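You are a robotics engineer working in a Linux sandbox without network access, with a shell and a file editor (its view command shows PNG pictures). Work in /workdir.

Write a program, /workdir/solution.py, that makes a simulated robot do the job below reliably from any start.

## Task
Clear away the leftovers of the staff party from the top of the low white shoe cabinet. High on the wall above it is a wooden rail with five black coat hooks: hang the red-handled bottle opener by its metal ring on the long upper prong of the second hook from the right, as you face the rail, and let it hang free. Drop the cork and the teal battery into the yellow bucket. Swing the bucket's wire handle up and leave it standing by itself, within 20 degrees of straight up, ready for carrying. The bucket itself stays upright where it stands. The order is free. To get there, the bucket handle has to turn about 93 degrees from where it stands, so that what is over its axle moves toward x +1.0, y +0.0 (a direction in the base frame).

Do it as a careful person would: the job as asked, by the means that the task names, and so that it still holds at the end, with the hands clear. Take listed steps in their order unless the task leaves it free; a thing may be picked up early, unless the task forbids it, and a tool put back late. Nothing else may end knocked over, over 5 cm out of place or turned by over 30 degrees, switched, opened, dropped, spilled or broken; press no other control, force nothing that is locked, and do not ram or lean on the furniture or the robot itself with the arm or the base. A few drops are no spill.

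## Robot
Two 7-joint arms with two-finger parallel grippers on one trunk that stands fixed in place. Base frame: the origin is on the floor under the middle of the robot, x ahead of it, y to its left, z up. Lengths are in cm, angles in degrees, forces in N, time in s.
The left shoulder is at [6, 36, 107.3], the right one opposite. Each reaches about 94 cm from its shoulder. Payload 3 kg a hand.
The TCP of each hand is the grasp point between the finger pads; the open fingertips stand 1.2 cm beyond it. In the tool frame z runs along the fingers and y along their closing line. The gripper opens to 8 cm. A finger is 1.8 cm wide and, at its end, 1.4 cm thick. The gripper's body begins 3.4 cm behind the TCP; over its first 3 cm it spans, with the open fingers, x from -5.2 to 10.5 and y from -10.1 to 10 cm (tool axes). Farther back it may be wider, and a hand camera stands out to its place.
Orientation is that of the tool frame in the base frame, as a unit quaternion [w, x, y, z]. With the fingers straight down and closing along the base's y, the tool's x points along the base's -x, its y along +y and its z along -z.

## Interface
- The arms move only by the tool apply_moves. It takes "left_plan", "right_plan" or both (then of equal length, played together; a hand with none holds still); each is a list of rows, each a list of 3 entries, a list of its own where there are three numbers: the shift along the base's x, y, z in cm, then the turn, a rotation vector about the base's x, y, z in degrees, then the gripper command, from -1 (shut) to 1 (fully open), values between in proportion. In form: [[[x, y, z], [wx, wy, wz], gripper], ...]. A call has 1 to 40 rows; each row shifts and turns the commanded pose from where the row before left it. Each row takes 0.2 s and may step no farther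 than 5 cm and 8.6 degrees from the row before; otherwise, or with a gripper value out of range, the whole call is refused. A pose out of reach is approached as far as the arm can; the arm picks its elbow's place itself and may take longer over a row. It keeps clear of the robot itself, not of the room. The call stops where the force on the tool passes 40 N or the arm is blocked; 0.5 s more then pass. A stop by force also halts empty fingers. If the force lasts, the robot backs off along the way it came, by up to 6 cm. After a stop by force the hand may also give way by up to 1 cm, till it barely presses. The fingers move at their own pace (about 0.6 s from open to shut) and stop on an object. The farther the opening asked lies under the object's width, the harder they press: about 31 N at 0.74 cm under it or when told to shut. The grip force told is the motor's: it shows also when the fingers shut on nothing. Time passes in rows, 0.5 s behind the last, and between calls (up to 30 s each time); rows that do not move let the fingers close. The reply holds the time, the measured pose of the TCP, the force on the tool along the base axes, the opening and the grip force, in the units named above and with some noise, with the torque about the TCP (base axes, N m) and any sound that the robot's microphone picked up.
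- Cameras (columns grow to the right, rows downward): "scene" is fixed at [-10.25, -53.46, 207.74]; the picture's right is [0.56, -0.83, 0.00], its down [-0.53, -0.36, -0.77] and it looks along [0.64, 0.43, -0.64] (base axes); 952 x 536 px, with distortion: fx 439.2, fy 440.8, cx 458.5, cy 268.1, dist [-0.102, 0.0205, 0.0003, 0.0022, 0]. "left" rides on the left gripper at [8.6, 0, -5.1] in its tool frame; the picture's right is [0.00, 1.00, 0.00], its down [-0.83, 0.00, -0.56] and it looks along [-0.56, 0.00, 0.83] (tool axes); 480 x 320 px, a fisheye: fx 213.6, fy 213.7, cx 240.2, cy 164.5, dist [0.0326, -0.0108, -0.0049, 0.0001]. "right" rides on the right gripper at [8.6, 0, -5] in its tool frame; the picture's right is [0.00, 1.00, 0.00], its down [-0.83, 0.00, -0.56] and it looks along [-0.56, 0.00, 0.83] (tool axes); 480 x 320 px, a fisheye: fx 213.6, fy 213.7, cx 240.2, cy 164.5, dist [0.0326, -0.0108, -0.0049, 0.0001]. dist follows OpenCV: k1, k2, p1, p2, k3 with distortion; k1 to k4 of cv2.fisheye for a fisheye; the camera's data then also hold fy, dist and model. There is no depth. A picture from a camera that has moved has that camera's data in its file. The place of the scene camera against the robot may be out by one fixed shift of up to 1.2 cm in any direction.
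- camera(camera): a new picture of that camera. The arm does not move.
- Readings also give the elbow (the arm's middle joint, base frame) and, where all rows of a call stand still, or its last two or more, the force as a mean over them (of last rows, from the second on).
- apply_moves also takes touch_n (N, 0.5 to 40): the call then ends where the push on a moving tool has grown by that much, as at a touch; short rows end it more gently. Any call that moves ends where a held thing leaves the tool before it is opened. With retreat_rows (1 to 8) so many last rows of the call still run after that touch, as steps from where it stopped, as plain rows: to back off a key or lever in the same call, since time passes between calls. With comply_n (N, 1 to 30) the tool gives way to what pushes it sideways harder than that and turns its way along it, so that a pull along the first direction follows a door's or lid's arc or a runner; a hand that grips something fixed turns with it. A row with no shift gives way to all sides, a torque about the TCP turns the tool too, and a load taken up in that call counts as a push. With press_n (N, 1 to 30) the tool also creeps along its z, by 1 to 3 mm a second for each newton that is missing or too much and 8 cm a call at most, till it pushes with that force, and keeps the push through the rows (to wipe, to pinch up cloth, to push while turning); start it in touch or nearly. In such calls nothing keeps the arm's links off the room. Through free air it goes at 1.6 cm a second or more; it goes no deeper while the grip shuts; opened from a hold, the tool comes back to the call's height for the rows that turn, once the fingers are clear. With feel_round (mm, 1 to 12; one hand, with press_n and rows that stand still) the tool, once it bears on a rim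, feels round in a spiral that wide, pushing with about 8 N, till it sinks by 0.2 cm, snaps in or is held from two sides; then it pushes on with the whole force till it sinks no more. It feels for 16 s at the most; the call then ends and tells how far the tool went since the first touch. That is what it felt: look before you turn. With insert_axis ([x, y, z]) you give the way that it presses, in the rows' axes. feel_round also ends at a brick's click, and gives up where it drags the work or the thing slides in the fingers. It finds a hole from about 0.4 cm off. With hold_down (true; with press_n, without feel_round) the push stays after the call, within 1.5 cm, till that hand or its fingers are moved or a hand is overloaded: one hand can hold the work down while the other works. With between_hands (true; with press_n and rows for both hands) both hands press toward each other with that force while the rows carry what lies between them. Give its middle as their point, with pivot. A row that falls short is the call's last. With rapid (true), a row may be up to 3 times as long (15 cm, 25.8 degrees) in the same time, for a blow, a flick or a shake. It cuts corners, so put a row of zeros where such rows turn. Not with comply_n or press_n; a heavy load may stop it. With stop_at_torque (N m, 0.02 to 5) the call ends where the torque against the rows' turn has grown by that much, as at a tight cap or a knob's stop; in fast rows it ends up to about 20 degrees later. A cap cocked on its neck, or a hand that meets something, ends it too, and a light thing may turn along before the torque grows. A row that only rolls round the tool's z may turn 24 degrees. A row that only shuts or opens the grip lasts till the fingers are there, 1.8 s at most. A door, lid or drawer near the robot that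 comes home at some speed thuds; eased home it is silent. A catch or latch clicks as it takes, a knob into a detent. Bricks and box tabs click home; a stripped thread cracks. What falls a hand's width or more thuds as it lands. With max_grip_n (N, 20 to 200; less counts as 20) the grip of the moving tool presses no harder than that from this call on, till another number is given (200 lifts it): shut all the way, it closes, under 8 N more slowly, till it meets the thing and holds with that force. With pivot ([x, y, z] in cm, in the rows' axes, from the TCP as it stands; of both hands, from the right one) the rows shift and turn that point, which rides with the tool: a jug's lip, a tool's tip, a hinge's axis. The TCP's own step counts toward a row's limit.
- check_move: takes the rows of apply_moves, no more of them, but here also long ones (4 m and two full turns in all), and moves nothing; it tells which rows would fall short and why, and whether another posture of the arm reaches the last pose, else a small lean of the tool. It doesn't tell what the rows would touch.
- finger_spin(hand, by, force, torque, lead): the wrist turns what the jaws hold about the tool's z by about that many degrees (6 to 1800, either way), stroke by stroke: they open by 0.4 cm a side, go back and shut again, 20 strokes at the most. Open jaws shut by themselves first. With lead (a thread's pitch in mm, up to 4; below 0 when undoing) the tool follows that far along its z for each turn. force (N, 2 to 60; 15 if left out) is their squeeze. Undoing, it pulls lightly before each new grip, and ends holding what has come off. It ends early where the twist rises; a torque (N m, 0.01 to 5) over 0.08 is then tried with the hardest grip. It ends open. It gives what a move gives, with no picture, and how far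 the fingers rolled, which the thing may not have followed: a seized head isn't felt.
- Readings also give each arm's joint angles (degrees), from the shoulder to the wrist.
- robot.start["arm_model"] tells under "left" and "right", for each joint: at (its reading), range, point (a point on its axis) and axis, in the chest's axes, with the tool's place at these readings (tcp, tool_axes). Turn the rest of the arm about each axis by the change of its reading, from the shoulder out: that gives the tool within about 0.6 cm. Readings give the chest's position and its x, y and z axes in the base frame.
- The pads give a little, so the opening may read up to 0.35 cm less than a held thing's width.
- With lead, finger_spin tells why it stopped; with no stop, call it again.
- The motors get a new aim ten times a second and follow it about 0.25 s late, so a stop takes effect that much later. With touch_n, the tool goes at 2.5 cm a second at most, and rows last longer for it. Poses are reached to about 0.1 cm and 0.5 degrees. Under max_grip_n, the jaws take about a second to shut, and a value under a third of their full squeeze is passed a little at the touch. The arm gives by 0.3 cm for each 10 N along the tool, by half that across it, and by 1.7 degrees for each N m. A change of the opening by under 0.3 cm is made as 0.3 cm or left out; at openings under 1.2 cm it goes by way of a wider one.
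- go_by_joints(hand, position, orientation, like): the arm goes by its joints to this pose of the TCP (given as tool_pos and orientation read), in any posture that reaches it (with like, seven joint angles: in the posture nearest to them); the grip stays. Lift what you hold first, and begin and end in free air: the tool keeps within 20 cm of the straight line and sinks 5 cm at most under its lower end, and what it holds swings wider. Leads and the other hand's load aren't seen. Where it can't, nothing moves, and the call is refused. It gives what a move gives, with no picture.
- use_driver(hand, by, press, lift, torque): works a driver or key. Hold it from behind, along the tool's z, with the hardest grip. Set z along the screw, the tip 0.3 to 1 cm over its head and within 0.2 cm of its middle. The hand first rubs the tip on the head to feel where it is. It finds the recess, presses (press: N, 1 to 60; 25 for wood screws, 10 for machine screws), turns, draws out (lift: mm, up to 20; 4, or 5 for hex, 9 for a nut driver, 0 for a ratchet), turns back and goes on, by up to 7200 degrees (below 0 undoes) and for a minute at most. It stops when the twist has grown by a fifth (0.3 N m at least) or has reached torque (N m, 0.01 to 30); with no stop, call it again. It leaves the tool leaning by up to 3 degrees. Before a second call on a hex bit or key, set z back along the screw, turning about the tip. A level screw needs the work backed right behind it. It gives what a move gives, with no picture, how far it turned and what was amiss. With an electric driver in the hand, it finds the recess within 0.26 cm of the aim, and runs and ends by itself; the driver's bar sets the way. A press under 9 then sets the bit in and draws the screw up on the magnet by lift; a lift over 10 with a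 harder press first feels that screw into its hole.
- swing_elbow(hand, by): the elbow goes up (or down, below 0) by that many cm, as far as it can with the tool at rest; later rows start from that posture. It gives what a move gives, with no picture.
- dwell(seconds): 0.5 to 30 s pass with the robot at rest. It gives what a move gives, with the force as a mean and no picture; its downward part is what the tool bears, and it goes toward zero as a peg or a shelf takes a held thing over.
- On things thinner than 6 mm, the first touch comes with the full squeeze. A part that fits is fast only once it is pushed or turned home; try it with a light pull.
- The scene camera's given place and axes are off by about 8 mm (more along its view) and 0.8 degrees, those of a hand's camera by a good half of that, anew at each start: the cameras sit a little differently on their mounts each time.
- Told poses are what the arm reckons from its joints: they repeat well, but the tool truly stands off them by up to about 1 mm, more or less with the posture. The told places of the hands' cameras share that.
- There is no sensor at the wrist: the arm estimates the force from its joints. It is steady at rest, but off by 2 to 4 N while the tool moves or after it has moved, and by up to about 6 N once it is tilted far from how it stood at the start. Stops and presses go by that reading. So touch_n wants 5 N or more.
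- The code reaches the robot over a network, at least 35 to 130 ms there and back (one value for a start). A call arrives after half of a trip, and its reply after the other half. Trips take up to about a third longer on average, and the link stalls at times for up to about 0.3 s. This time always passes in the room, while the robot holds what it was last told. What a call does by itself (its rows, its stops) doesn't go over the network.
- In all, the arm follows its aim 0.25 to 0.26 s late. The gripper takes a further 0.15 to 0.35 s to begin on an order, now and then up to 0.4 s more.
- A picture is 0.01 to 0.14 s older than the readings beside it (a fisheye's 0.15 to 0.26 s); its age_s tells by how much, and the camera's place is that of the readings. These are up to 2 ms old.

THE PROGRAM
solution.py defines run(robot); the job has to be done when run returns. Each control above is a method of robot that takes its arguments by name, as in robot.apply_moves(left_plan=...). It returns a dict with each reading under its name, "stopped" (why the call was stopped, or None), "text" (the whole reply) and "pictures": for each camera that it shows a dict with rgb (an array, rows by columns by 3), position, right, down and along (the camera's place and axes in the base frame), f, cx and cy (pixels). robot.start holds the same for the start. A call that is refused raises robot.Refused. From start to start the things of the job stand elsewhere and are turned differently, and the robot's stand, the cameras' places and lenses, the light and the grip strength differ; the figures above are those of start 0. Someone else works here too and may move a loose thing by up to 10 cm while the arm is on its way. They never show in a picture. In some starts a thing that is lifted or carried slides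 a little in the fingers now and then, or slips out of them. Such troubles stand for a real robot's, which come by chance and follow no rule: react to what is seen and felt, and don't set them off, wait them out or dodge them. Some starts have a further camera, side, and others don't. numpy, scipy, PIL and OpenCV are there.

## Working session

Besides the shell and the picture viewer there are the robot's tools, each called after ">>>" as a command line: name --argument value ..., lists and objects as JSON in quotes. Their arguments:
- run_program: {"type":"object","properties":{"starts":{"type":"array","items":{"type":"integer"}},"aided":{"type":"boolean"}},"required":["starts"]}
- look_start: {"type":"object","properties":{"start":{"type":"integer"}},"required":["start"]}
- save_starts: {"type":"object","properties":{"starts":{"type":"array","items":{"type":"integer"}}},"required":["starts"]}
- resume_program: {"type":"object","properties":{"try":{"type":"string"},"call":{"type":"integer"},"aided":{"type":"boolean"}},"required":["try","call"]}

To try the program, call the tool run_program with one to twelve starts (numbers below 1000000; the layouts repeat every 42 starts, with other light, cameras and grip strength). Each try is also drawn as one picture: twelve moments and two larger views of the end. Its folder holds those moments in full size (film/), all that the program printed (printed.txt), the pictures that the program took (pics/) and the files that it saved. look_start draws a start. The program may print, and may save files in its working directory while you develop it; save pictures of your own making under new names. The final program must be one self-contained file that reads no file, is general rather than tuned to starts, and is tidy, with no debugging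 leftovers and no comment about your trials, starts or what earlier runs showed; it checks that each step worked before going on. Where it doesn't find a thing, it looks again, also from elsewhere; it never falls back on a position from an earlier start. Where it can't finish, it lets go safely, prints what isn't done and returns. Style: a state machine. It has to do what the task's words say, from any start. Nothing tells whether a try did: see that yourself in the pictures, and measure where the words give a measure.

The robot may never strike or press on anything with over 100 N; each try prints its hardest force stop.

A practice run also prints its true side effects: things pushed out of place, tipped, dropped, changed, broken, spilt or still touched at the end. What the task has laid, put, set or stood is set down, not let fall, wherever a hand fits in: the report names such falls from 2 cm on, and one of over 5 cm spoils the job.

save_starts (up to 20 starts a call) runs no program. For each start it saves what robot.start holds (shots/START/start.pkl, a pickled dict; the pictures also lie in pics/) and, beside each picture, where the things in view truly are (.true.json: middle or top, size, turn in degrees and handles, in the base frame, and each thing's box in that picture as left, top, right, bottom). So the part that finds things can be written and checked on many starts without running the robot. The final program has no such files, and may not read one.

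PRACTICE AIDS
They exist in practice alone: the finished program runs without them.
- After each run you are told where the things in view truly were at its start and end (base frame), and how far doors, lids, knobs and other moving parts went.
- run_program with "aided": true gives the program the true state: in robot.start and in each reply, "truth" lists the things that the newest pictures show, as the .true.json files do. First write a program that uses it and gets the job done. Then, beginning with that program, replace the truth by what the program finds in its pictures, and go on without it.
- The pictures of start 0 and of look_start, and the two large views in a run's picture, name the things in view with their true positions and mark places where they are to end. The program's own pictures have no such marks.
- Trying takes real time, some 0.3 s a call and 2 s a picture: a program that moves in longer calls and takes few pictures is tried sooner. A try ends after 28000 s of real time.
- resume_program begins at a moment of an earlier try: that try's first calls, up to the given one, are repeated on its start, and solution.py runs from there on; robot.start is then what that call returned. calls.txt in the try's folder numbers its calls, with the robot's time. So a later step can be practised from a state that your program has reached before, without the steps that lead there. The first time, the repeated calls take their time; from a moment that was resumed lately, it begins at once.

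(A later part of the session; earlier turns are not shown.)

```bash
cd /workdir; cat src/e_see.py
```

```text
# ---------------------------------------------------------------- seeing

PAD_MIDDLE = np.array([0.15, 4.45, 0.25])    # of the dark pad of an open finger, in tool axes
AROUND = heading(np.arange(0, 360, 15.0))[:, :2]
# Hue, its spread and least strength, from the logarithms of red and blue against green.
COLOURS = {"opener": (2, 18, 0.3), "cork": (48, 17, 0.13), "bucket": (80, 15, 0.23), "battery": (180, 25, 0.18)}


class Picture:
    """A picture of a hand's fisheye camera, with the camera's mounting error taken out."""

    def __init__(self, data, mount=np.zeros(6), white=np.ones(3)):
        told = np.array([data["right"], data["down"], data["along"]])
        self.position = np.array(data["position"]) + mount[:3] @ told
        self.axes = Rotation.from_rotvec(mount[3:]).as_matrix() @ told
        self.focus, self.centre = np.array([data["f"], data["fy"]]), np.array([data["cx"], data["cy"]])
        self.bend = np.r_[np.asarray(data["dist"])[::-1], 1.0]
        self.rgb = cv2.GaussianBlur(data["rgb"].astype(np.float32), (0, 0), 0.7) / np.float32(white)
        self.grey = self.rgb.mean(2)
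        rows, columns = np.indices(self.grey.shape)
        self.pixels = np.stack([columns, rows], -1).astype(float)
        self.lens = np.linalg.norm(self.pixels - self.centre, axis=2) < 228
        self.lens[[0, -1]] = False
        self.inside = self.lens & (rows < 285)      # what the gripper does not cover
        red, green, blue = np.log(np.moveaxis(self.rgb, 2, 0) + 4)
        self.hue = np.degrees(np.arctan2(green - blue, red - green))
        self.strength = np.hypot(green - blue, red - green)

    def hide(self, points, margin):
        """Leaves out the part of the picture that is covered by the body round these points."""
        self.inside &= ~grown(hull_of(self.project(points), self.grey.shape), margin)

    def project(self, points):
        x = (np.asarray(points) - self.position) @ self.axes.T
        r = np.maximum(np.hypot(x[..., 0], x[..., 1]), 1e-9)
        angle = np.arctan2(r, x[..., 2])
        bent = angle * np.polyval(self.bend, np.minimum(angle, 1.3) ** 2)
        return self.centre + self.focus * x[..., :2] * (bent / r)[..., None]

    def ray(self, pixels):
        x = (np.asarray(pixels) - self.centre) / self.focus
        bent = angle = np.maximum(np.linalg.norm(x, axis=-1, keepdims=True), 1e-9)
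        for _ in range(6):
            angle = bent / np.polyval(self.bend, angle ** 2)
        return np.concatenate([x * np.sin(angle) / bent, np.cos(angle)], -1) @ self.axes

    def at_height(self, pixels, z):
        ray = self.ray(pixels)
        return self.position + ray * (z - self.position[2]) / np.minimum(ray[..., 2:], -1e-3)

    def sample(self, image, points):
        """The image's values where the points show (0 outside the picture)."""
        where = self.project(points).astype(np.float32)
        flat = where.reshape(-1, where.shape[-2], 2)
        values = cv2.remap(image.astype(np.float32), flat[..., 0], flat[..., 1], cv2.INTER_LINEAR)
        return values.reshape(where.shape[:-1])

    def mask(self, name, hidden=False):
        hue, spread, least = COLOURS[name]
        coloured = (np.abs((self.hue - hue + 180) % 360 - 180) < spread) & (self.strength > least)
        return coloured & (self.lens if hidden else self.inside)


def disc(radius):
    return cv2.getStructuringElement(cv2.MORPH_ELLIPSE, (2 * radius + 1, 2 * radius + 1))


def grown(mask, radius):
    return cv2.dilate(mask.astype(np.uint8), disc(radius)) > 0


def without_specks(mask, radius):
    return cv2.morphologyEx(mask.astype(np.uint8), cv2.MORPH_OPEN, disc(radius)) > 0


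def hull_of(pixels, shape):
    return cv2.fillConvexPoly(np.zeros(shape, np.uint8), cv2.convexHull(np.int32(pixels)), 1) > 0


def blobs(mask, least, join=0):
    """The mask's connected parts, largest first; parts less than join pixels apart are one."""
    count, labels = cv2.connectedComponents((grown(mask, join) if join else mask).astype(np.uint8))
    sizes = np.bincount(labels[mask], minlength=count)
    return [mask & (labels == i) for i in np.argsort(-sizes)[:12] if i and sizes[i] >= least]


def white_of(data):
    """The camera's colour cast, from the brighter, paler pixels."""
    rgb = data["rgb"].reshape(-1, 3).astype(float)
    rgb = rgb[(rgb.sum(1) > np.median(rgb.sum(1))) & (rgb.min(1) > 0.45 * rgb.max(1)) & (rgb.max(1) < 250)]
    return np.median(rgb / rgb.mean(1, keepdims=True), 0)


def find_pads(picture, expected):
    """The middles of the two dark finger pads, in pixels, or None."""
    found, smooth = [], cv2.blur(picture.grey, (11, 11))
    for guess in expected:
        near = np.linalg.norm(picture.pixels - guess, axis=2)
        dark, pale = smooth[near < 28].min(), np.percentile(picture.grey[near < 55], 50)
        mask = (picture.grey < dark + min(0.45 * (pale - dark), 0.9 * dark + 8)) & (near < 60)
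        pads = blobs(without_specks(mask, 4), 650)
        if not pads or pads[0].sum() > 2000:
            return None
        found.append(picture.pixels[pads[0]].mean(0))
    return np.array(found)


def find_mount(data, p, rot):
    """How the camera sits on its hand (shift and turn), from the open fingers' pads, or None."""
    pads = p + (PAD_MIDDLE * [[1, -1, 1], [1, 1, 1]]) @ rot.T
    picture = Picture(data)
    seen = find_pads(picture, picture.project(pads))
    if seen is None:
        return None
    told, place = picture.axes, picture.position
    spread = np.r_[[0.3] * 3, [0.005] * 3]

    def misfit(scaled):
        mount = scaled * spread
        picture.position = place + mount[:3] @ told
        picture.axes = Rotation.from_rotvec(mount[3:]).as_matrix() @ told
        return np.r_[(picture.project(pads) - seen).ravel() / 0.3, scaled]

    fit = least_squares(misfit, np.zeros(6))
    return fit.x * spread if fit.cost < 15 else None


def outline(picture, blob, field=None):
    """How far the blob extends in each direction, and where that is not the picture's edge."""
    pixels = picture.pixels[blob]
    reach = pixels @ AROUND.T
    ends = pixels[reach.argmax(0)].astype(int)
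    cut = grown(~(picture.inside if field is None else field), 2)
    return picture, reach.max(0) + 0.4, ~cut[ends[:, 1], ends[:, 0]]


def fit_outline(outlines, shape, guess):
    """Fits shape(values), the points of a convex body, to outlines; gives values and misfit."""

    def misfit(values):
        points = shape(values[:-1])
        return np.concatenate([((picture.project(points) @ AROUND.T).max(0) + values[-1] - reach)[free]
                               for picture, reach, free in outlines] + [1.5 * values[-1:]])

    fit = least_squares(misfit, np.r_[guess, 0.0], loss="soft_l1", x_scale="jac", max_nfev=40)
    return fit.x[:-1], np.mean(np.abs(fit.fun))


def bucket_blobs(picture, least=900):
    """The largest yellow blob, if there is one."""
    return blobs(without_specks(picture.mask("bucket"), 2), least, 3)[:1]


def find_bucket(pictures):
    """The middle of the bucket's foot, or None."""
    cone = np.vstack([circle(FOOT_RADIUS, 0, 48), circle(RIM_RADIUS, RIM_HEIGHT - 1.0, 48),
                      circle(RIM_RADIUS - 0.2, RIM_HEIGHT, 48)]) + TOP * UP
    seen = [(picture, blob) for picture in pictures for blob in bucket_blobs(picture)]
    if not seen:
        return None
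    picture, blob = max(seen, key=lambda entry: entry[1].sum())
    guess = picture.at_height(picture.pixels[blob].mean(0), TOP + 0.7 * RIM_HEIGHT)[:2]
    place, misfit = fit_outline([outline(*entry) for entry in seen], lambda v: cone + np.r_[v, 0], guess)
    return np.r_[place, TOP] if misfit < 4 else None


def find_cabinet(pictures, bucket, known=None):
    """Fits the cabinet's top, on which the bucket stands, to the edges in the pictures."""
    cell, half = 0.25, 85
    ticks = np.arange(-half, half, cell)
    plane = bucket + np.stack([*np.meshgrid(ticks, ticks), np.zeros((len(ticks),) * 2)], -1)
    views = [(np.log(picture.sample(picture.grey, plane) + 8),
              picture.sample(picture.inside & ~grown(picture.mask("bucket"), 6), plane) > 0.99)
             for picture in pictures]
    depth, width = CABINET
    along, across = np.linspace(-width / 2 + 1, width / 2 - 1, 37), np.linspace(1 - depth, -1, 20)
    edge = np.array([(-depth, v, 1, 0) for v in along] + [(0, v, -1, 0) for v in along]
                    + [(u, side * width / 2, 0, -side) for u in across for side in (-1, 1)])

    def scorer(blur):
        """Scores places (x, y, yaw) by how much brighter it is inside the edges than outside."""
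        slopes = np.zeros((2, *plane.shape[:2]), np.float32)
        for view, valid in views:
            view, valid = cv2.GaussianBlur(view, (0, 0), blur / cell), ~grown(~valid, int(2 * blur / cell))
            slope = np.array(np.gradient(view, cell)[::-1]) * blur
            slopes += valid * slope / (np.linalg.norm(slope, axis=0) + 0.05)

        def score(places):
            axes = turn(UP, places[:, 2])[:, :2, :2].transpose(0, 2, 1)
            where = np.float32((edge[:, :2] @ axes + places[:, None, :2] - bucket[:2] + half) / cell)
            seen = [cv2.remap(s, where[..., 0], where[..., 1], cv2.INTER_LINEAR) for s in slopes]
            return np.sum(np.stack(seen, -1) * (edge[:, 2:] @ axes), -1).mean(1)

        return score

    if known is None:
        u, v, yaw = grid(np.arange(10, 21, 1.5), np.arange(-28, 29, 1.5), np.arange(-90, 91, 2)).T
        places = np.column_stack([(bucket + u[:, None] * heading(yaw) + v[:, None] * heading(yaw + 90))[:, :2], yaw])
        best = places[scorer(1.0)(places).argmax()]
    else:
        best = np.r_[known.origin[:2], known.yaw]
    for blur in (0.7, 0.35):
        score = scorer(blur)
        fit = minimize(lambda place: -score(place[None])[0], best, method="Nelder-Mead",
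                       options={"initial_simplex": best + np.vstack([np.zeros(3), 0.6 * np.eye(3)]), "xatol": 0.02})
        best = fit.x
    return Room(*best) if -fit.fun > 0.2 else None


def body_points(name):
    """Points on the coloured part of a thing, in its own axes."""
    if name == "opener":
        rings = HANDLE
    else:
        radius, length = CYLINDERS[name]
        rings = ((-length / 2, radius), (length / 2, radius))
    return np.vstack([np.roll(circle(radius, x, 20), 1, axis=1) for x, radius in rings])


def resting(name, standing, values):
    """The thing as it stands or lies on the cabinet at x, y (and yaw, if it lies)."""
    if name == "opener":
        return Thing(name, [*values[:2], TOP + OPENER_HEIGHT], turn(UP, values[2]) @ turn([0, 1, 0], OPENER_SLOPE))
    radius, length = CYLINDERS[name]
    if standing:
        return Thing(name, [*values[:2], TOP + length / 2], frame(np.array([1.0, 0, 0]), UP))
    return Thing(name, [*values[:2], TOP + radius], turn(UP, values[2]))


def thing_blob(picture, room, name):
    """The solid blob of the thing's colour on the cabinet that is most like it, or None."""
    radius, length = CYLINDERS.get(name, (1.0, 8.7))
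    mask = picture.mask(name)
    if name == "cork":
        for bucket in bucket_blobs(picture, 2500):
            mask &= ~grown(hull_of(picture.pixels[bucket], mask.shape), 3)
        mask = without_specks(mask, 1)
    best, most = None, 0.0
    for blob in blobs(mask, 12, 1):
        place = picture.at_height(picture.pixels[blob].mean(0), TOP + 1.5)
        area = 2.2 * radius * length * (picture.focus[0] / np.linalg.norm(place - picture.position)) ** 2
        fit = min(blob.sum() / area, area / blob.sum())
        solid = blob.sum() / hull_of(picture.pixels[blob], mask.shape).sum()
        likeness = np.median(picture.strength[blob]) * solid * np.sqrt(fit)
        if room.on_top(place, 1.5) and fit > 0.28 and solid > 0.78 and likeness > most:
            best, most = blob, likeness
    return best


def ring_contrast(picture, opener):
    """How sharp the edges are where the opener's metal ring would be; middling where it is hidden."""
    slope = cv2.dilate(np.hypot(*np.gradient(np.log(picture.grey + 8))), disc(2))
    wire = opener_wire()[0]
    ring = opener.centre + wire[wire[:, 0] > RING_SIDE[0][0]] @ opener.axes.T
    return 0.08 + np.median(picture.sample((slope - 0.06) * picture.inside, ring))


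def find_thing(pictures, room, name, expected=None):
    """The cork, battery or opener on the cabinet, or None; expected settles close calls."""
    seen = [(picture, thing_blob(picture, room, name)) for picture in pictures]
    seen = [(picture, blob, picture.at_height(picture.pixels[blob].mean(0), TOP + 1.5))
            for picture, blob in seen if blob is not None]
    if not seen:
        return None
    newest, _, middle = seen[-1]
    outlines = [outline(picture, blob) for picture, blob, place in seen if np.linalg.norm(place - middle) < 3]
    points = body_points(name)
    if name == "opener":
        starts = [(False, np.r_[(middle + 2.8 * heading(yaw))[:2], yaw]) for yaw in range(0, 360, 60)]
    else:
        starts = [(True, middle[:2])] + [(False, np.r_[middle[:2], yaw]) for yaw in (0, 60, 120)]
    fits = []
    for standing, guess in starts:
        def shape(values):
            thing = resting(name, standing, values)
            return thing.centre + points @ thing.axes.T

        values, misfit = fit_outline(outlines, shape, guess)
        thing, doubt = resting(name, standing, values), misfit
        if name == "opener":
            doubt = (misfit + 0.3) / np.mean([ring_contrast(picture, thing) for picture, _, _ in outlines])
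        elif expected and thing.along @ expected.along < 0:
            thing = resting(name, standing, np.r_[values[:2], bearing(-thing.along)])
        likely = expected is not None and thing.along @ expected.along > 0.8
        fits.append((doubt * (0.8 if likely else 1.0), misfit, thing))
    _, misfit, thing = min(fits, key=lambda fit: fit[0])
    return thing if misfit < 0.6 + 0.35 * newest.focus[0] / np.linalg.norm(middle - newest.position) else None


def shows_in_bucket(picture, room, name):
    """Whether a spot on the bucket's bottom is bluer (battery) or browner (cork) than the rest."""
    x, y = np.meshgrid(*[np.arange(-12, 12, 0.2)] * 2)
    bottom = np.hypot(x, y) < FOOT_RADIUS
    plane = room.bucket + np.stack([x, y, np.full_like(x, 1.5)], -1)
    red, green, blue = (cv2.GaussianBlur(np.log(picture.sample(channel, plane) + 4), (0, 0), 2)[bottom]
                        for channel in np.moveaxis(picture.rgb, 2, 0))
    redder, yellower = (tint - np.median(tint) for tint in (red - green, green - blue))
    if name == "battery":
        return bool(np.any((redder < -0.25) & (yellower < -0.15)))
    return bool(np.any((redder > 0) & (yellower < 0.1) & (redder - 0.45 * yellower > 0.145)))


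def shows_on_hook(picture, room, tip):
    """Whether the red handle hangs down from where the bend of this prong would hold it."""
    for blob in blobs(picture.mask("opener"), 250, 2):
        rays = picture.ray(picture.pixels[blob])
        depth = (tip + room.ahead - picture.position) @ room.ahead / np.maximum(rays @ room.ahead, 0.05)
        points = picture.position + depth[:, None] * rays - tip
        top = points[points[:, 2] > points[:, 2].max() - 0.7].mean(0)
        if abs(top @ room.left) < 2.5 and -9.2 < top[2] < -4 and np.ptp(points[:, 2]) > 6:
            return True
    return False


def opener_wire():
    """The opener as a bent wire: points along it, its direction and its radius at each."""
    x = np.linspace(-3.2, 1.6, 14)
    wire = [(along, 0, 0, 1, 0, 0, np.interp(along, *np.transpose(HANDLE))) for along in x]
    for side in (-1, 1):
        corners = np.pad(RING_SIDE, ((0, 0), (0, 1))) * [1, side, 1]
        for a, b in zip(corners, corners[1:]):
            count = int(np.linalg.norm(b - a) / 0.3)
            wire += [(*(a + (b - a) * (i + 0.5) / count), *unit(b - a), RING_BAR) for i in range(count)]
    wire = np.array(wire)
    return wire[:, :3], wire[:, 3:6], wire[:, 6:]


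def find_held_opener(picture, p, rot, expected):
    """The opener between the fingers, in tool axes, or None; it may have slid or swung there."""
    seen = blobs(picture.mask("opener", hidden=True), 1500, 2)
    if not seen:
        return None
    # The handle's far end gives one line of sight; the edges of handle and ring give the rest.
    pixels = picture.pixels[seen[0]]
    end = pixels[pixels[:, 1] < pixels[:, 1].min() + 6].mean(0) - [0, 3]
    eye, sight = (picture.position - p) @ rot, picture.ray(end) @ rot
    points, ways, radii = opener_wire()
    shade = picture.rgb / (cv2.blur(picture.grey, (41, 41)) + 25)[..., None]
    slopes = [cv2.Sobel(shade, cv2.CV_32F, *order) / 8 for order in ((1, 0), (0, 1))]

    def poses(values):
        """Depth of the handle's end, its slips along and across, pitch, yaw and roll."""
        depth, along, across, pitch, yaw, roll = values.T
        axes = turn([0, 1, 0], pitch) @ expected.axes @ turn(UP, yaw) @ turn([1, 0, 0], roll)
        centre = eye + depth[:, None] * sight + (along - HANDLE[-1][0])[:, None] * axes[:, :, 0]
        return centre + across[:, None] * [0, 1, 0], axes

    def score(values):
        centre, axes = poses(values)
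        middle = centre[:, None] + points @ axes.transpose(0, 2, 1)
        out = radii * unit(np.cross(ways @ axes.transpose(0, 2, 1), middle - eye))
        edges = [np.float32(picture.project(p + (middle + side * out) @ rot.T)) for side in (-1, 1)]
        normal, total = unit(edges[1] - edges[0]), 0
        for edge in edges:
            across = sum(cv2.remap(slope, edge[..., 0], edge[..., 1], cv2.INTER_LINEAR) * normal[..., i, None]
                         for i, slope in enumerate(slopes))
            total += np.sqrt(np.linalg.norm(across, axis=-1)).mean(1)
        gripped = centre - axes[:, :, 0] * np.sum(centre * axes[:, :, 0], 1, keepdims=True)
        return total - 0.1 * np.maximum(0, np.linalg.norm(gripped, axis=1) - 1.3) ** 2 - 0.3 * gripped[:, 1] ** 2

    random = np.random.default_rng(0)
    values = random.uniform([6, -0.4, -0.1, -55, -3, -35], [14, 0.4, 0.1, 25, 3, 35], (6000, 6))
    spread, chance = np.array([0.3, 0.12, 0.05, 4, 1, 8]), np.percentile(score(values[:500]), 70)
    for _ in range(12):
        best = values[np.argsort(-score(values))[:30]]
        values = np.vstack([best, np.repeat(best, 25, 0) + spread * random.normal(size=(750, 6))])
        spread *= 0.78
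    centre, axes = poses(best[:1])
    return Thing("opener", centre[0], axes[0]) if score(best[:1])[0] > 1.5 * chance else None


def prong_tips(picture, room):
    """Where the black prongs that stand out against the wall end, on the plane of their tips."""
    cell = 0.08
    v, z = np.meshgrid(np.arange(-55, 55, cell), np.arange(picture.position[2], picture.position[2] + 45, cell))
    plane = room.place(np.stack([np.full_like(v, WALL_GAP - PRONG_STANDOFF), v, z], -1))
    grey, valid = picture.sample(picture.grey, plane), picture.sample(picture.inside, plane) > 0.99
    wall = cv2.morphologyEx(grey, cv2.MORPH_CLOSE, np.ones((1, int(2.4 / cell)), np.uint8))
    bars = (grey < 0.62 * wall) & (wall > 0.55 * np.median(grey[valid]))
    count, labels, stats, _ = cv2.connectedComponentsWithStats(bars.astype(np.uint8))
    tips = []
    for i, (_, bottom, _, height, _) in enumerate(stats):
        if i and height * cell > 1.2:
            row = bottom + height - 1 - int(PRONG_RADIUS / cell)
            column = int(np.flatnonzero(labels[row] == i).mean() + 0.5)
            beyond = np.s_[row + 10:row + 18, max(column - 8, 0):column + 9]
            if valid[beyond].size and valid[beyond].all() and grey[beyond].min() > 0.65 * wall[row, column]:
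                tips.append(plane[row, column])
    return np.reshape(tips, (-1, 3))


def row_of_five(tips, room):
    """The five tips that stand evenly in a level row, from right to left, or None."""
    for tip in tips:
        row = tips[np.abs(tips[:, 2] - tip[2]) < 1.5]
        row = row[np.argsort(room.local(row)[:, 1])]
        if len(row) == 5 and np.ptp(np.linalg.norm(np.diff(row, axis=0), axis=1)) < 2:
            return row
    return None


def crossing(sights):
    """The point nearest to the lines of sight (pairs of points) and its worst distance from one."""
    eyes, targets = np.array(sights).transpose(1, 0, 2)
    ways = unit(targets - eyes)
    across = np.eye(3) - ways[:, :, None] * ways[:, None]
    point = np.linalg.solve(across.sum(0), np.einsum("nij,nj->i", across, eyes))
    return point, np.linalg.norm(np.einsum("nij,nj->ni", across, point - eyes), axis=1).max()


def find_bail(picture, room, ways, angles):
    """The way (bearing) and angle of the handle whose white grip shows against the bucket."""
    way, angle = grid(ways, angles).T
    out = np.sin(np.radians(angle))[:, None] * heading(way) + np.cos(np.radians(angle))[:, None] * UP
    middle, axle = room.bail_point(0, 0) + BAIL_RADIUS * out, heading(way + 90)
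    side = unit(np.cross(axle, middle - picture.position))

    def yellow(along, across):
        points = middle[:, None] + np.array(along)[:, None] * axle[:, None] + across * side[:, None]
        return picture.sample(cv2.blur(np.float32(picture.mask("bucket")), (3, 3)), points).mean(1)

    along = np.linspace(-4, 4, 9)
    score = (np.minimum(yellow(along, -1.6), yellow(along, 1.6))
             - np.mean([yellow(np.linspace(-4.8, 4.8, 13), across) for across in (-0.7, 0, 0.7)], 0))
    best = score > score.max() - 0.03
    return (way[best].mean(), angle[best].mean()) if score.max() > 0.5 else None


class Eyes:
    """Takes pictures with the hands' cameras, from places that it picks itself."""

    def __init__(self, body):
        self.body = body
        first = body.readings["pictures"]
        self.white = {hand: white_of(first[hand]) for hand in HANDS}
        self.mount = dict.fromkeys(HANDS)
        self.first = [self.develop(hand, first[hand]) for hand in HANDS]
        p, rot = body.pose(HANDS[0])
        told = Picture(first[HANDS[0]])
        self.place, self.axes = (told.position - p) @ rot, told.axes @ rot      # in tool axes

    def develop(self, hand, data):
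        (p, rot), width = self.body.pose(hand), self.body.width(hand)
        if self.mount[hand] is None and width > 7.9:
            self.mount[hand] = find_mount(data, p, rot)
        picture = Picture(data, np.zeros(6) if self.mount[hand] is None else self.mount[hand], self.white[hand])
        for finger in np.split(hand_balls(width)[:FINGER_BALLS, :3], 2):
            picture.hide(p + finger @ rot.T, 12)
        return picture

    def snap(self, hand):
        """A picture from where the hand is, once it has come to rest."""
        self.body.call(self.body.robot.dwell, seconds=0.5)
        self.body.call(self.body.robot.camera, camera=hand)
        return self.develop(hand, self.body.readings["pictures"][hand])

    def look(self, target, azimuth, elevation, distance, roll=(0, 180), hand=None):
        """A picture of the target; each of the view's figures is a wish and its leeway.

        The azimuth counts from the room's u axis. With roll 0 the picture's top is up.
        """
        body, room = self.body, self.body.room
        wish, leeway = np.array([azimuth, elevation, distance, roll], float).T
        weight = 2.0 * (leeway < 180)
        # A held opener covers the middle of the picture, so the camera then looks past the target.
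        axes = turn([0, 1, 0], 25 * bool(body.held and body.held.name == "opener")) @ self.axes

        def make(values):
            azimuth, elevation, distance, roll = values.T
            slope = np.radians(elevation)[:, None]
            along = np.cos(slope) * heading(room.yaw + azimuth) + np.sin(slope) * UP
            rot = frame(along, heading(room.yaw + azimuth - 90)) @ turn(UP, roll) @ axes
            camera = target - distance[:, None] * along
            sight = np.linspace(camera, target - 6 * along, 10)
            blocked = np.maximum(0, 3 - room.distance(sight, ("cabinet", "rail", "hollow", "bail")).min(0))
            return camera - rot @ self.place, rot, ((values - wish) / leeway) ** 2 @ weight + 3 * blocked

        family, rules = (make, wish - leeway, wish + leeway), {"need": 2.0, "want": 5.0, "count": 2000}
        plan = body.search(hand, *family, **rules) if hand else body.search_both(*family, **rules)
        if plan is None:
            raise Trouble("no place to look from")
        body.travel(plan.hand, plan.q)
        return self.snap(plan.hand)
```

```bash
cd /workdir; cat src/f_plans.py
```

```text
# ---------------------------------------------------------------- families of poses
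# Each is a function from values to poses and their costs, with the values' low and high ends.

DOWN = np.diag([-1.0, 1.0, -1.0])       # fingers down, closing along y, camera toward -x
RAKE_STROKE = 4.5                       # how far one push takes a thing


def tool_axes(yaw, lean, pitch):
    """Fingers down, camera toward yaw; pitch tips them that way, lean tilts their closing line."""
    return turn(UP, yaw + 180) @ turn([1, 0, 0], lean) @ turn([0, 1, 0], pitch) @ DOWN


def cylinder_grasps(thing, endwise=False):
    """Grasps across the cork or the battery, standing or lying."""
    radius, length = CYLINDERS[thing.name]

    def make(values):
        yaw, lean, pitch, depth, short = values.T
        cost = (lean / 14) ** 2 + (pitch / 50) ** 2 + (short / 0.6) ** 2
        if thing.standing():
            point = thing.centre + (length / 2 - depth)[:, None] * UP
            cost += np.maximum(0, 1.5 + radius * np.abs(np.radians(lean)) - depth) ** 2 * 1.5
        else:
            yaw = bearing(thing.along) + 180 * (yaw > 0) + 90 * endwise
            point = thing.centre + (depth - 1.2)[:, None] * thing.along * (not endwise) + 0.3 * UP
            cost += (depth - 1.2) ** 2 + (lean / 4) ** 2 * endwise
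        rot = tool_axes(yaw, lean, pitch)
        return point - short[:, None] * rot[:, :, 2], rot, cost

    return make, (-180, -22, -65, 0.4, 0), (180, 22, 65, 2.0, 0.8)


def endwise_grasps(thing):
    """Grasps on both ends of a lying cork or battery, as when it has rolled against something."""
    return cylinder_grasps(thing, endwise=True)


def opener_grasps(thing, ranges, weight):
    """Grasps on the opener's handle: flip, lean, pitch, place along it, height over its axis."""

    def make(values):
        flip, lean, pitch, along, lift = values.T
        rot = tool_axes(bearing(thing.along) + 180 * (flip > 0), lean, pitch)
        point = thing.centre + along[:, None] * thing.along + lift[:, None] * UP
        return point, rot, (lean / 10) ** 2 + (lift / 0.7) ** 2 + weight(pitch, along)

    return (make, *np.array(ranges).T)


def any_opener_grasp(thing):
    return opener_grasps(thing, [(-1, 1), (-15, 15), (-45, 45), (-4.5, -0.5), (0.2, 0.85)],
                         lambda pitch, along: (pitch / 35) ** 2 + ((along + 2.5) / 2.5) ** 2)


def hanging_grasp(thing, tilt=34):
    """On the handle's thickest part; the ring stands out ahead of the fingers, before the hand's camera."""
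    return opener_grasps(thing, [(-1, -1), (-3, 3), (tilt - 4, tilt + 4), (-4.6, -4.2), (0.5, 0.8)],
                         lambda pitch, along: ((pitch - tilt) / 5) ** 2)


def raking_grasp(thing):
    """A grasp for hanging in which the ring stands out farther."""
    return hanging_grasp(thing, 47)


def laying_places(room, rest, held, shoulder):
    """Poses that put a thing, held like this, on a free part of the cabinet as it rested before."""

    def make(values):
        u, v, spin = values.T
        axes = turn(UP, spin) @ rest.axes
        centre = room.place(np.column_stack([u, v, np.full_like(u, rest.centre[2])]))
        points = centre[:, None] + np.linspace(-7, 7, 5)[:, None] * axes[:, None, :, 0]
        cramped = np.maximum(0, 1 - room.distance(points, ("cabinet",)).min(1) / 8)
        far = np.linalg.norm((centre - shoulder)[:, :2], axis=1) / 62
        brink = room.from_brink(points).min(1)
        cost = 20 * cramped ** 2 + far ** 4 + np.maximum(0, 3 - brink / 3) ** 2 + BARRED * (brink < 3)
        rot = axes @ held.axes.T
        return centre - rot @ held.centre, rot, cost

    return make, (-CABINET[0], -CABINET[1] / 2, -180), (0, CABINET[1] / 2, 180)


def dropping_places(room):
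    """Poses in or over the bucket's mouth; the deeper and the nearer to its middle the better."""

    def make(values):
        yaw, lean, pitch, side, off, depth = values.T
        p = room.bucket + off[:, None] * heading(side) + (RIM_HEIGHT - depth)[:, None] * UP
        return p, tool_axes(yaw, lean, pitch), (off / 6) ** 2 + ((9 - depth) / 7) ** 2 + (pitch / 60) ** 2

    return make, (-180, -20, -60, -180, 0, -3), (180, 20, 60, 180, 8, 9)


def threading_poses(room, ring_at, held):
    """Poses that bring the held opener's ring to a point of the prong, across it."""

    def make(values):
        yaw, rise, roll = values.T
        axes = turn(UP, room.yaw + yaw) @ turn([0, 1, 0], -rise) @ turn([1, 0, 0], roll)
        rot = axes @ held.axes.T
        askew = np.degrees(np.arccos(axes[:, :, 2] @ prong_way(room)))
        cost = (askew / 14) ** 2 + (yaw / 25) ** 2 + ((rise - 55) / 10) ** 2
        return ring_at - rot @ (held.centre + RING * held.along), rot, cost

    return make, (-40, 35, -35), (40, 66, 35)


def dragging_poses(room, thing):
    """Poses that set the lower one of the open fingers into the opener's ring, and a way to pull."""
    balls = hand_balls(8)
    butt, ferrule = (thing.centre + along * thing.along for along, _ in (HANDLE[1], HANDLE[-1]))

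    def make(values):
        yaw, lean, pitch, veer, pull = values.T
        rot = tool_axes(yaw, lean, pitch)
        finger = 0.6 * rot[:, :, 2] - 4.7 * np.sign(rot[:, 2:, 1]) * rot[:, :, 1]
        height = TOP + 0.3 + np.abs(rot[:, 2]) @ [0.9, 0.7, 0.6]
        p = (thing.ring() - 0.25 * thing.along) * [1, 1, 0] + height[:, None] * UP - finger
        gap = segment_distance(p[:, None] + balls[:, :3] @ rot.transpose(0, 2, 1), butt, ferrule) - balls[:, 3]
        cost = ((np.abs(lean) - 5) / 3) ** 2 + (pitch / 50) ** 2 + (veer / 35) ** 2
        end = thing.ring() - pull[:, None] * heading(room.yaw + veer)
        return p, rot, cost + 20 * np.maximum(0, 2 - gap.min(1)) + (12 - pull) / 2 + BARRED * ~room.on_top(end, -7)

    return make, (-180, -10, -30, -50, 4), (180, 10, 48, 50, 12)


def raking_poses(room, thing, held, shoulder):
    """Poses that set the held opener's ring behind a cylinder, and a way to push it toward easy reach."""
    wire, _, radii = opener_wire()
    wire, radii = wire[::2] - [RING, 0, 0], radii[::2]
    foot, balls, skip = thing.centre * [1, 1, 0], thing.balls(), ("cabinet", thing.name)
    places = room.place(grid(np.arange(-22, -9, 2.0), np.arange(-28, 29, 2.0), [TOP + 2]))
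    places = places[room.distance(places, skip) > 9]
    goal = places[np.linalg.norm(places - shoulder, axis=1).argmin()]

    def make(values):
        way, yaw, dip, roll, aside, gap = values.T
        # In axes whose x is the way of the push: how far the opener goes until it touches, and where.
        onward, axes = turn(UP, way), turn(UP, yaw) @ turn([0, 1, 0], dip) @ turn([1, 0, 0], roll)
        points = wire @ axes.transpose(0, 2, 1)
        ring = np.column_stack([np.zeros_like(gap), aside, TOP + 0.95 - points[..., 2].min(1)])
        points += ring[:, None]
        x, y, z = np.moveaxis(((balls[:, :3] - foot) @ onward)[:, None] - points[:, :, None], -1, 0)
        span, rows, cost, runs = radii + balls[:, 3], np.arange(len(values)), 0, []
        for error in (-0.5, 0, 0.5):
            square = span ** 2 - (y + error) ** 2 - z ** 2
            run = np.where(square > 0, x - np.sqrt(np.abs(square)), 50).reshape(len(values), -1)
            i, j = np.divmod(run.argmin(1), len(balls))
            runs.append(run.min(1))
            glancing = np.abs(y[rows, i, j] + error) / span[i, j]
            toppling = np.maximum(0, points[rows, i, 2] - TOP - 1.6)
            cost += (glancing / 0.55) ** 2 + (toppling / 0.5) ** 2 + BARRED * (runs[-1] == 50)
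        ring[:, 0] = np.min(runs, 0) - gap
        axes = onward @ axes
        rot = axes @ held.axes.T
        end = thing.centre + RAKE_STROKE * heading(way)
        gain = np.linalg.norm(thing.centre - goal) - np.linalg.norm(end - goal, axis=1)
        stuck = (room.distance(end, skip) < min(room.distance(thing.centre, skip), 3.0)) | (gain < 0.3)
        falling = room.from_brink(end) < min(room.from_brink(thing.centre) + 2, 7)
        cost += 1.5 * (RAKE_STROKE - gain) + (1.5 - gap) ** 2 + BARRED * (stuck | falling)
        return foot + np.einsum("nij,nj->ni", onward, ring) - rot @ held.ring(), rot, cost

    return make, (-180, -180, -5, -180, -2, 0.35), (180, 180, 90, 180, 2, 1.5)


def swinging_poses(room, angles, values):
    """Poses in which the flat side of the shut fingers bears on the handle's grip at these angles."""
    first_pitch, last_pitch, yaw, flip = np.transpose(values)
    pitch = first_pitch + np.clip(1 - angles / BAIL_REST, 0, 1) * (last_pitch - first_pitch)
    rot = tool_axes(bearing(-room.bail_way), 0 * pitch, 90 - pitch)
    # Until they are over the rim, the fingertips may pass the grip by little only.
    beyond = np.interp(pitch, (20, 50), (0.75, 1.6)) + np.interp(angles, (55, 70), (1.0, 0.0))
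    beyond = np.minimum(beyond, 1.6) - 1.2 * np.abs(np.sin(np.radians(yaw)))
    tip = room.bail_point(angles) - 2.0 * rot[..., 0] + beyond[..., None] * rot[..., 2]
    rot = rot @ turn([1, 0, 0], yaw) @ turn(UP, 180.0 * (flip > 0))
    return tip - 1.2 * rot[..., 2], rot


def swings(room, first_angle):
    """Ways to swing the handle up, each given by its first pose."""

    def make(values):
        cost = ((values[:, :3] - [28, 70, 0]) / [18, 18, 18]) ** 2
        return (*swinging_poses(room, np.full(len(values), first_angle), values), cost.sum(1))

    return make, (5, 50, -40, -1), (58, 95, 40, 1)


def prong_way(room):
    """From the prong's bend toward its tip."""
    return np.sin(np.radians(PRONG_SLOPE)) * UP - np.cos(np.radians(PRONG_SLOPE)) * room.ahead
```

```bash
cd /workdir; sed -n 1,330p src/g_job.py
```

```text
# ---------------------------------------------------------------- the job

class Job:
    """The state machine: each state is a method that returns the next one."""

    GOALS = {"battery": "the battery is not in the bucket", "cork": "the cork is not in the bucket",
             "opener": "the opener does not hang on its hook", "handle": "the bucket's handle does not stand up"}

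    def __init__(self, robot):
        self.body = Body(robot)
        self.eyes = Eyes(self.body)
        self.room = None
        self.open = list(self.GOALS)    # what is still to do, in the order in which it is tried
        self.tries = {"battery": 12, "cork": 12, "opener": 20, "handle": 4}
        self.goal = None
        self.plan = None                # the grasp that is being made
        self.rest = None                # the held thing as it rested on the cabinet
        self.gripped = None             # the same in tool axes, before it could slide or swing
        self.ready = False              # whether the opener is grasped for hanging
        self.setbacks = 0               # troubles since the thing in the hand was picked up
        self.strokes = 0                # pushes tried with the opener's ring
        self.tip = self.hanger = None   # the prong's tip and the hand that goes there

    def run(self):
        state = self.orient
        while state:
            try:
                state = state()
            except Trouble as trouble:
                print("%s: %s" % (state.__name__, trouble))
                state = {self.orient: self.finish, self.recover: self.let_go, self.let_go: self.finish,
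                         self.finish: None}.get(state, self.recover)
        for goal in self.open:
            print("Not done: %s." % self.GOALS[goal])

    # -- helpers

    def go(self, plan):
        """Takes an empty hand to where a plan's approach begins."""
        if self.body.hand != plan.hand:
            self.body.park()
        if abs(self.body.opening[plan.hand] - plan.opening) > 0.1:
            self.body.grip(plan.hand, plan.opening)
        self.body.travel(plan.hand, plan.before)

    def move(self, poses, step=2.5, **options):
        stopped = self.body.glide(self.body.hand, poses, step, **options)
        if stopped:
            raise Trouble(stopped)

    def entry(self, plan):
        """The shift from a planned pose back to where its approach begins."""
        arm = self.body.arms[plan.hand]
        return arm.pose(plan.before)[0][0] - arm.pose(plan.q)[0][0]

    def way_in(self, plan, name=None):
        """The posture from which the open fingers slide onto a grasp, or None."""
        _, closing, fingers = plan.rot.T
        up = unit(UP - closing[2] * closing)
        ways = np.array([-fingers, unit(up - fingers), up])
        return self.body.back_off(plan, 7 * ways, plan.opening, (name or self.goal, "load"))

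    def notice(self, pictures, least=0.0):
        """Updates the things on the cabinet that show in the pictures, if they are off by at least so much."""
        for name in self.open:
            if name != "handle" and not (self.body.held and name == self.goal):
                known = self.room.things.get(name)
                thing = find_thing(pictures, self.room, name, known)
                if thing and not (known and np.linalg.norm(thing.centre - known.centre) < least):
                    self.room.things[name] = thing

    def spot(self, name):
        """Looks for a thing where it was last, then all over the cabinet; tells whether it is there."""
        room = self.room
        known, side = room.things.get(name), np.sign(room.local(room.bucket)[1])
        places = [room.place([-CABINET[0] / 2, side * v, TOP]) for v in (-24, -6, 33)]
        views = [(place, 50 * np.sign((room.bucket - place) @ room.left), 40) for place in places]
        for place, towards, distance in ([(known.centre, 0, 26)] if known else []) + views:
            first = self.eyes.look(place, (towards, 45), (-58, 14), (distance, 5))
            thing = find_thing([first], room, name, known)
            if thing:
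                azimuth = (bearing(thing.centre - first.position) - room.yaw + 180) % 360 - 180
                second = self.eyes.look(thing.centre, (azimuth + side * 65, 40), (-58, 14), (24, 5))
                thing = find_thing([first, second], room, name)
            if thing:
                self.notice([first, second], 1.2)
                room.things[name] = thing
                return True
        room.things.pop(name, None)
        return False

    def place_bucket(self, pictures):
        """Updates the bucket's place, if it shows in the pictures."""
        bucket = find_bucket(pictures)
        if bucket is not None:
            self.room.bucket = bucket

    def view_bucket(self):
        """Looks into the bucket from above and updates its place."""
        picture = self.eyes.look(self.room.bucket + 8 * UP, (0, 180), (-82, 8), (42, 6))
        self.place_bucket([picture])
        return picture

    def defer(self):
        """Moves the goal behind the other things; the handle stays last."""
        self.open.remove(self.goal)
        self.open.insert(len(self.open) - ("handle" in self.open), self.goal)

    def achieved(self):
        self.open.remove(self.goal)
        return self.choose

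    # -- states: finding

    def orient(self):
        """Finds the bucket and the cabinet, turning the hands' cameras about if need be."""
        body, pictures = self.body, self.eyes.first
        homes = {hand: body.pose(hand) for hand in HANDS}
        for yaw in (25, -25, 50, -50, None):
            bucket = find_bucket(pictures)
            self.room = None if bucket is None else find_cabinet(pictures, bucket)
            if self.room or yaw is None:
                break
            pictures = []
            for hand, (p, rot) in homes.items():
                body.glide(hand, [(p + [-8, 0, -8], turn(UP, yaw) @ rot)])
                pictures.append(self.eyes.snap(hand))
                body.glide(hand, [(p, rot)])
        if self.room is None:
            raise Trouble("the cabinet with the bucket is not to be seen")
        body.room, self.room.bucket = self.room, bucket
        self.notice(pictures)
        return self.survey

    def survey(self):
        """Measures bucket and cabinet from nearer by."""
        room = self.room
        middle = room.place([-CABINET[0] / 2, 0, TOP + 5])
        side = np.sign(room.local(room.bucket)[1])
        pictures = [self.eyes.look(middle, (side * azimuth, 25), (-55, 12), (50, 6), (0, 180))
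                    for azimuth in (10, 60)]
        self.place_bucket(pictures)
        measured = find_cabinet(pictures, room.bucket, room)
        if measured:
            room.settle(*measured.origin[:2], measured.yaw)
        self.notice(pictures)
        return self.choose

    def choose(self):
        """Takes up the first open goal that has tries left."""
        self.goal = next((goal for goal in self.open if self.tries[goal] > 0), None)
        if self.goal is None:
            return self.finish
        self.tries[self.goal] -= 1
        if self.goal == "handle":
            return self.swing
        return self.find_hook if self.goal == "opener" and self.tip is None else self.locate

    def locate(self):
        """Finds the thing on the cabinet or, failing that, goes to see whether it is where it belongs."""
        if self.spot(self.goal):
            return self.reach
        self.tries[self.goal] -= 2
        return self.check_hook if self.goal == "opener" else self.check_bucket

    def find_hook(self):
        """Counts the hooks from below, then takes the bearings of the second prong from the right."""
        room, eyes = self.room, self.eyes
        shift = self.body.random.uniform(-6, 6, 2) * (self.tries["opener"] < 15)
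        picture = eyes.look(room.place([-8, shift[0], 168 + shift[1]]), (0, 15), (30, 8), (38, 6), (180, 15))
        row = row_of_five(prong_tips(picture, room), room)
        if row is None:
            raise Trouble("the five hooks are not to be seen")
        tip, sights = row[1], []
        hand = min(HANDS, key=lambda hand: np.linalg.norm(self.body.arms[hand].shoulder - tip))
        for azimuth in (0, -35, 35):
            picture = eyes.look(tip, (azimuth + shift[0], 18), (35, 10), (19, 5), (180, 25), hand)
            tips = prong_tips(picture, room)
            sights += [(picture.position, seen) for seen in tips if np.linalg.norm(seen - tip) < 2.5][:1]
        if len(sights) < 3 or crossing(sights)[1] > 0.2:
            raise Trouble("the bearings of the prong do not agree")
        self.tip, self.hanger = crossing(sights)[0], hand
        return self.locate

    # -- states: picking up

    def left_over(self):
        """The cork and the battery, as far as they are known to be on the cabinet and not given up."""
        return [name for name in CYLINDERS if name in self.open and name in self.room.things and self.tries[name] > 0]

    def useful_grasp(self):
        """The family of grasps with which the opener can do what is to be done with it."""
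        return raking_grasp if self.left_over() else hanging_grasp

    def best_grasp(self, thing):
        """A family of grasps on the thing and the best plan in it (None if there is none)."""
        body = self.body
        rules = {"approach": lambda plan: self.way_in(plan, thing.name), "skip": (thing.name, "load")}
        if thing.name == "opener":
            plan = body.search(self.hanger, *self.useful_grasp()(thing), opening=GRASP_OPENING, **rules)
            if plan:
                return self.useful_grasp(), plan
            return any_opener_grasp, body.search_both(*any_opener_grasp(thing), opening=GRASP_OPENING, **rules)
        plan = body.search_both(*cylinder_grasps(thing), opening=GRASP_OPENING, **rules)
        if not thing.standing() and (plan is None or plan.cost > 2.5):
            other = body.search_both(*endwise_grasps(thing), opening=CYLINDERS[thing.name][1] + GRASP_PLAY, **rules)
            if other and (plan is None or other.cost < plan.cost):
                return endwise_grasps, other
        return cylinder_grasps, plan

    def stroke(self, name):
        """Pushes the thing a little way with the held opener's ring; tells whether there was a way to try."""
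        body, room, hand = self.body, self.room, self.body.hand

        def family():
            return raking_poses(room, room.things[name], body.held, body.arms[hand].shoulder)

        def push(plan):
            return (plan.values[-1] + RAKE_STROKE) * heading(plan.values[0])

        def approach(plan):
            if body.back_off(plan, push(plan), skip=(name,)) is None:
                return None
            return body.back_off(plan, 6 * UP, skip=(name,))

        plan = body.search(hand, *family(), approach, skip=(name,), need=0.45, want=1.0)
        if plan is None:
            return False
        body.travel(hand, plan.before)
        picture = self.eyes.snap(hand)
        self.notice([picture], 1.0)
        body.held = find_held_opener(picture, *body.pose(hand), body.held) or body.held
        (p,), (rot,), _ = family()[0](plan.values[None])
        path = [(p + 6 * UP, rot), (p, rot), (p + push(plan), rot)]
        if np.linalg.norm(p - plan.p) < 3 and body.trace(hand, plan.before, path, skip=(name,), need=0.2) is not None:
            self.move(path[:1], 1.0)
            body.glide(hand, path[1:2], 0.5, touch_n=7)
            body.shift(hand, push(plan), 0.4, touch_n=8)
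            body.shift(hand, 6 * UP - 0.2 * push(plan), 1.0)
            self.spot(name)
        return True

    def reach(self):
        """Goes before the thing and looks at it once more, until it lies where it was expected."""
        body, room, name = self.body, self.room, self.goal
        for _ in range(4):
            thing = room.things[name]
            family, plan = self.best_grasp(thing)
            if plan is None:
                return self.drag if name == "opener" else self.put_off
            self.go(plan)
            seen = find_thing([self.eyes.snap(plan.hand)], room, name, thing)
            if seen is None:
                raise Trouble("the %s is no longer where it was" % name)
            room.things[name], self.ready = seen, family is self.useful_grasp()
            moved = np.linalg.norm(seen.centre - thing.centre) + 5 * np.linalg.norm(seen.along - thing.along)
            p, rot, _ = family(seen)[0](plan.values[None])
            path = line(p[0] + self.entry(plan), rot[0], -self.entry(plan))
            if moved < 1.5 and body.trace(plan.hand, plan.before, path, plan.opening, (name,), 0.3) is not None:
                self.plan = plan._replace(p=p[0], rot=rot[0])
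                return self.grasp
            if moved < 0.35:
                self.plan = plan
                return self.grasp
        raise Trouble("the %s does not keep its place" % name)

    def grasp(self):
        """Shuts the fingers on the thing and lifts it."""
        body, plan, name = self.body, self.plan, self.goal
        outside = (plan.p + self.entry(plan), plan.rot)
        self.move([outside])
        touched = body.glide(plan.hand, [(plan.p, plan.rot)], 1.0, touch_n=8)
        if touched or abs(body.grip(plan.hand, 0) + GRASP_PLAY - plan.opening) > 0.8:
            body.grip(plan.hand, plan.opening)
            self.move([outside])
            raise Trouble("the fingers missed the %s" % name)
        self.rest, self.setbacks = self.room.things.pop(name), 0
        body.held = self.gripped = self.rest.seen_from(*body.pose(plan.hand))
        body.held.centre[1] *= name == "opener"
        raised, inward = plan.p + 0.7 * UP, self.room.inward(self.rest.centre)
        lifts = [line(raised, plan.rot, 6 * UP + share * inward) for share in (1, 0.5, 0)]
        clear = [lift[-1] for lift in lifts if body.trace(plan.hand, plan.q, lift, skip=("cabinet",)) is not None]
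        self.move([(raised, plan.rot), (clear + [outside])[0]], 1.5)
        return self.carry_on()

    def carry_on(self):
        if self.goal != "opener":
            return self.drop
        return self.rake if self.ready else self.lay_down

    def put_off(self):
        """Leaves a thing that cannot be grasped now until the others are out of its way."""
        self.defer()
        self.tries[self.goal] -= 1
        return self.choose

    def drag(self):
        """Hooks a finger into the ring of an opener that cannot be grasped and draws it off the wall."""
        body, thing = self.body, self.room.things["opener"]
        rules = {"opening": 8, "skip": ("opener",), "need": 0.5}

        def pull(plan):
            return -plan.values[-1] * heading(self.room.yaw + plan.values[-2])

        def approach(plan):
            if body.back_off(plan, pull(plan), **rules) is None:
                return None
            return body.back_off(plan, 4 * UP, **rules)

        plan = body.search_both(*dragging_poses(self.room, thing), approach, want=1.0, **rules)
        if plan is None:
            return self.put_off
        self.go(plan)
        body.glide(plan.hand, [(plan.p - 0.6 * UP, plan.rot)], 0.3, touch_n=6)
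        p, rot = body.pose(plan.hand)
        if p[2] < plan.p[2] + 0.1:
            body.glide(plan.hand, [(p + pull(plan), rot)], 0.5, touch_n=15)
            thing.centre = thing.centre + pull(plan) / 2
        body.shift(plan.hand, 5 * UP, 1.0)
        return self.choose

    def rake(self):
        """Works with the held opener on a cork or battery that is out of reach, until that can be grasped."""
        body = self.body
        if body.width(body.hand) < 1.0:
            raise Trouble("the opener has slipped out")
        if body.held.centre @ body.held.along > 5.6:    # it has slid to the end of its handle
            return self.lay_down
        grasps = {name: self.best_grasp(self.room.things[name])[1] for name in self.left_over()}
        easy = any(grasp and grasp.cost < EASY + self.strokes / 2 for grasp in grasps.values())
```

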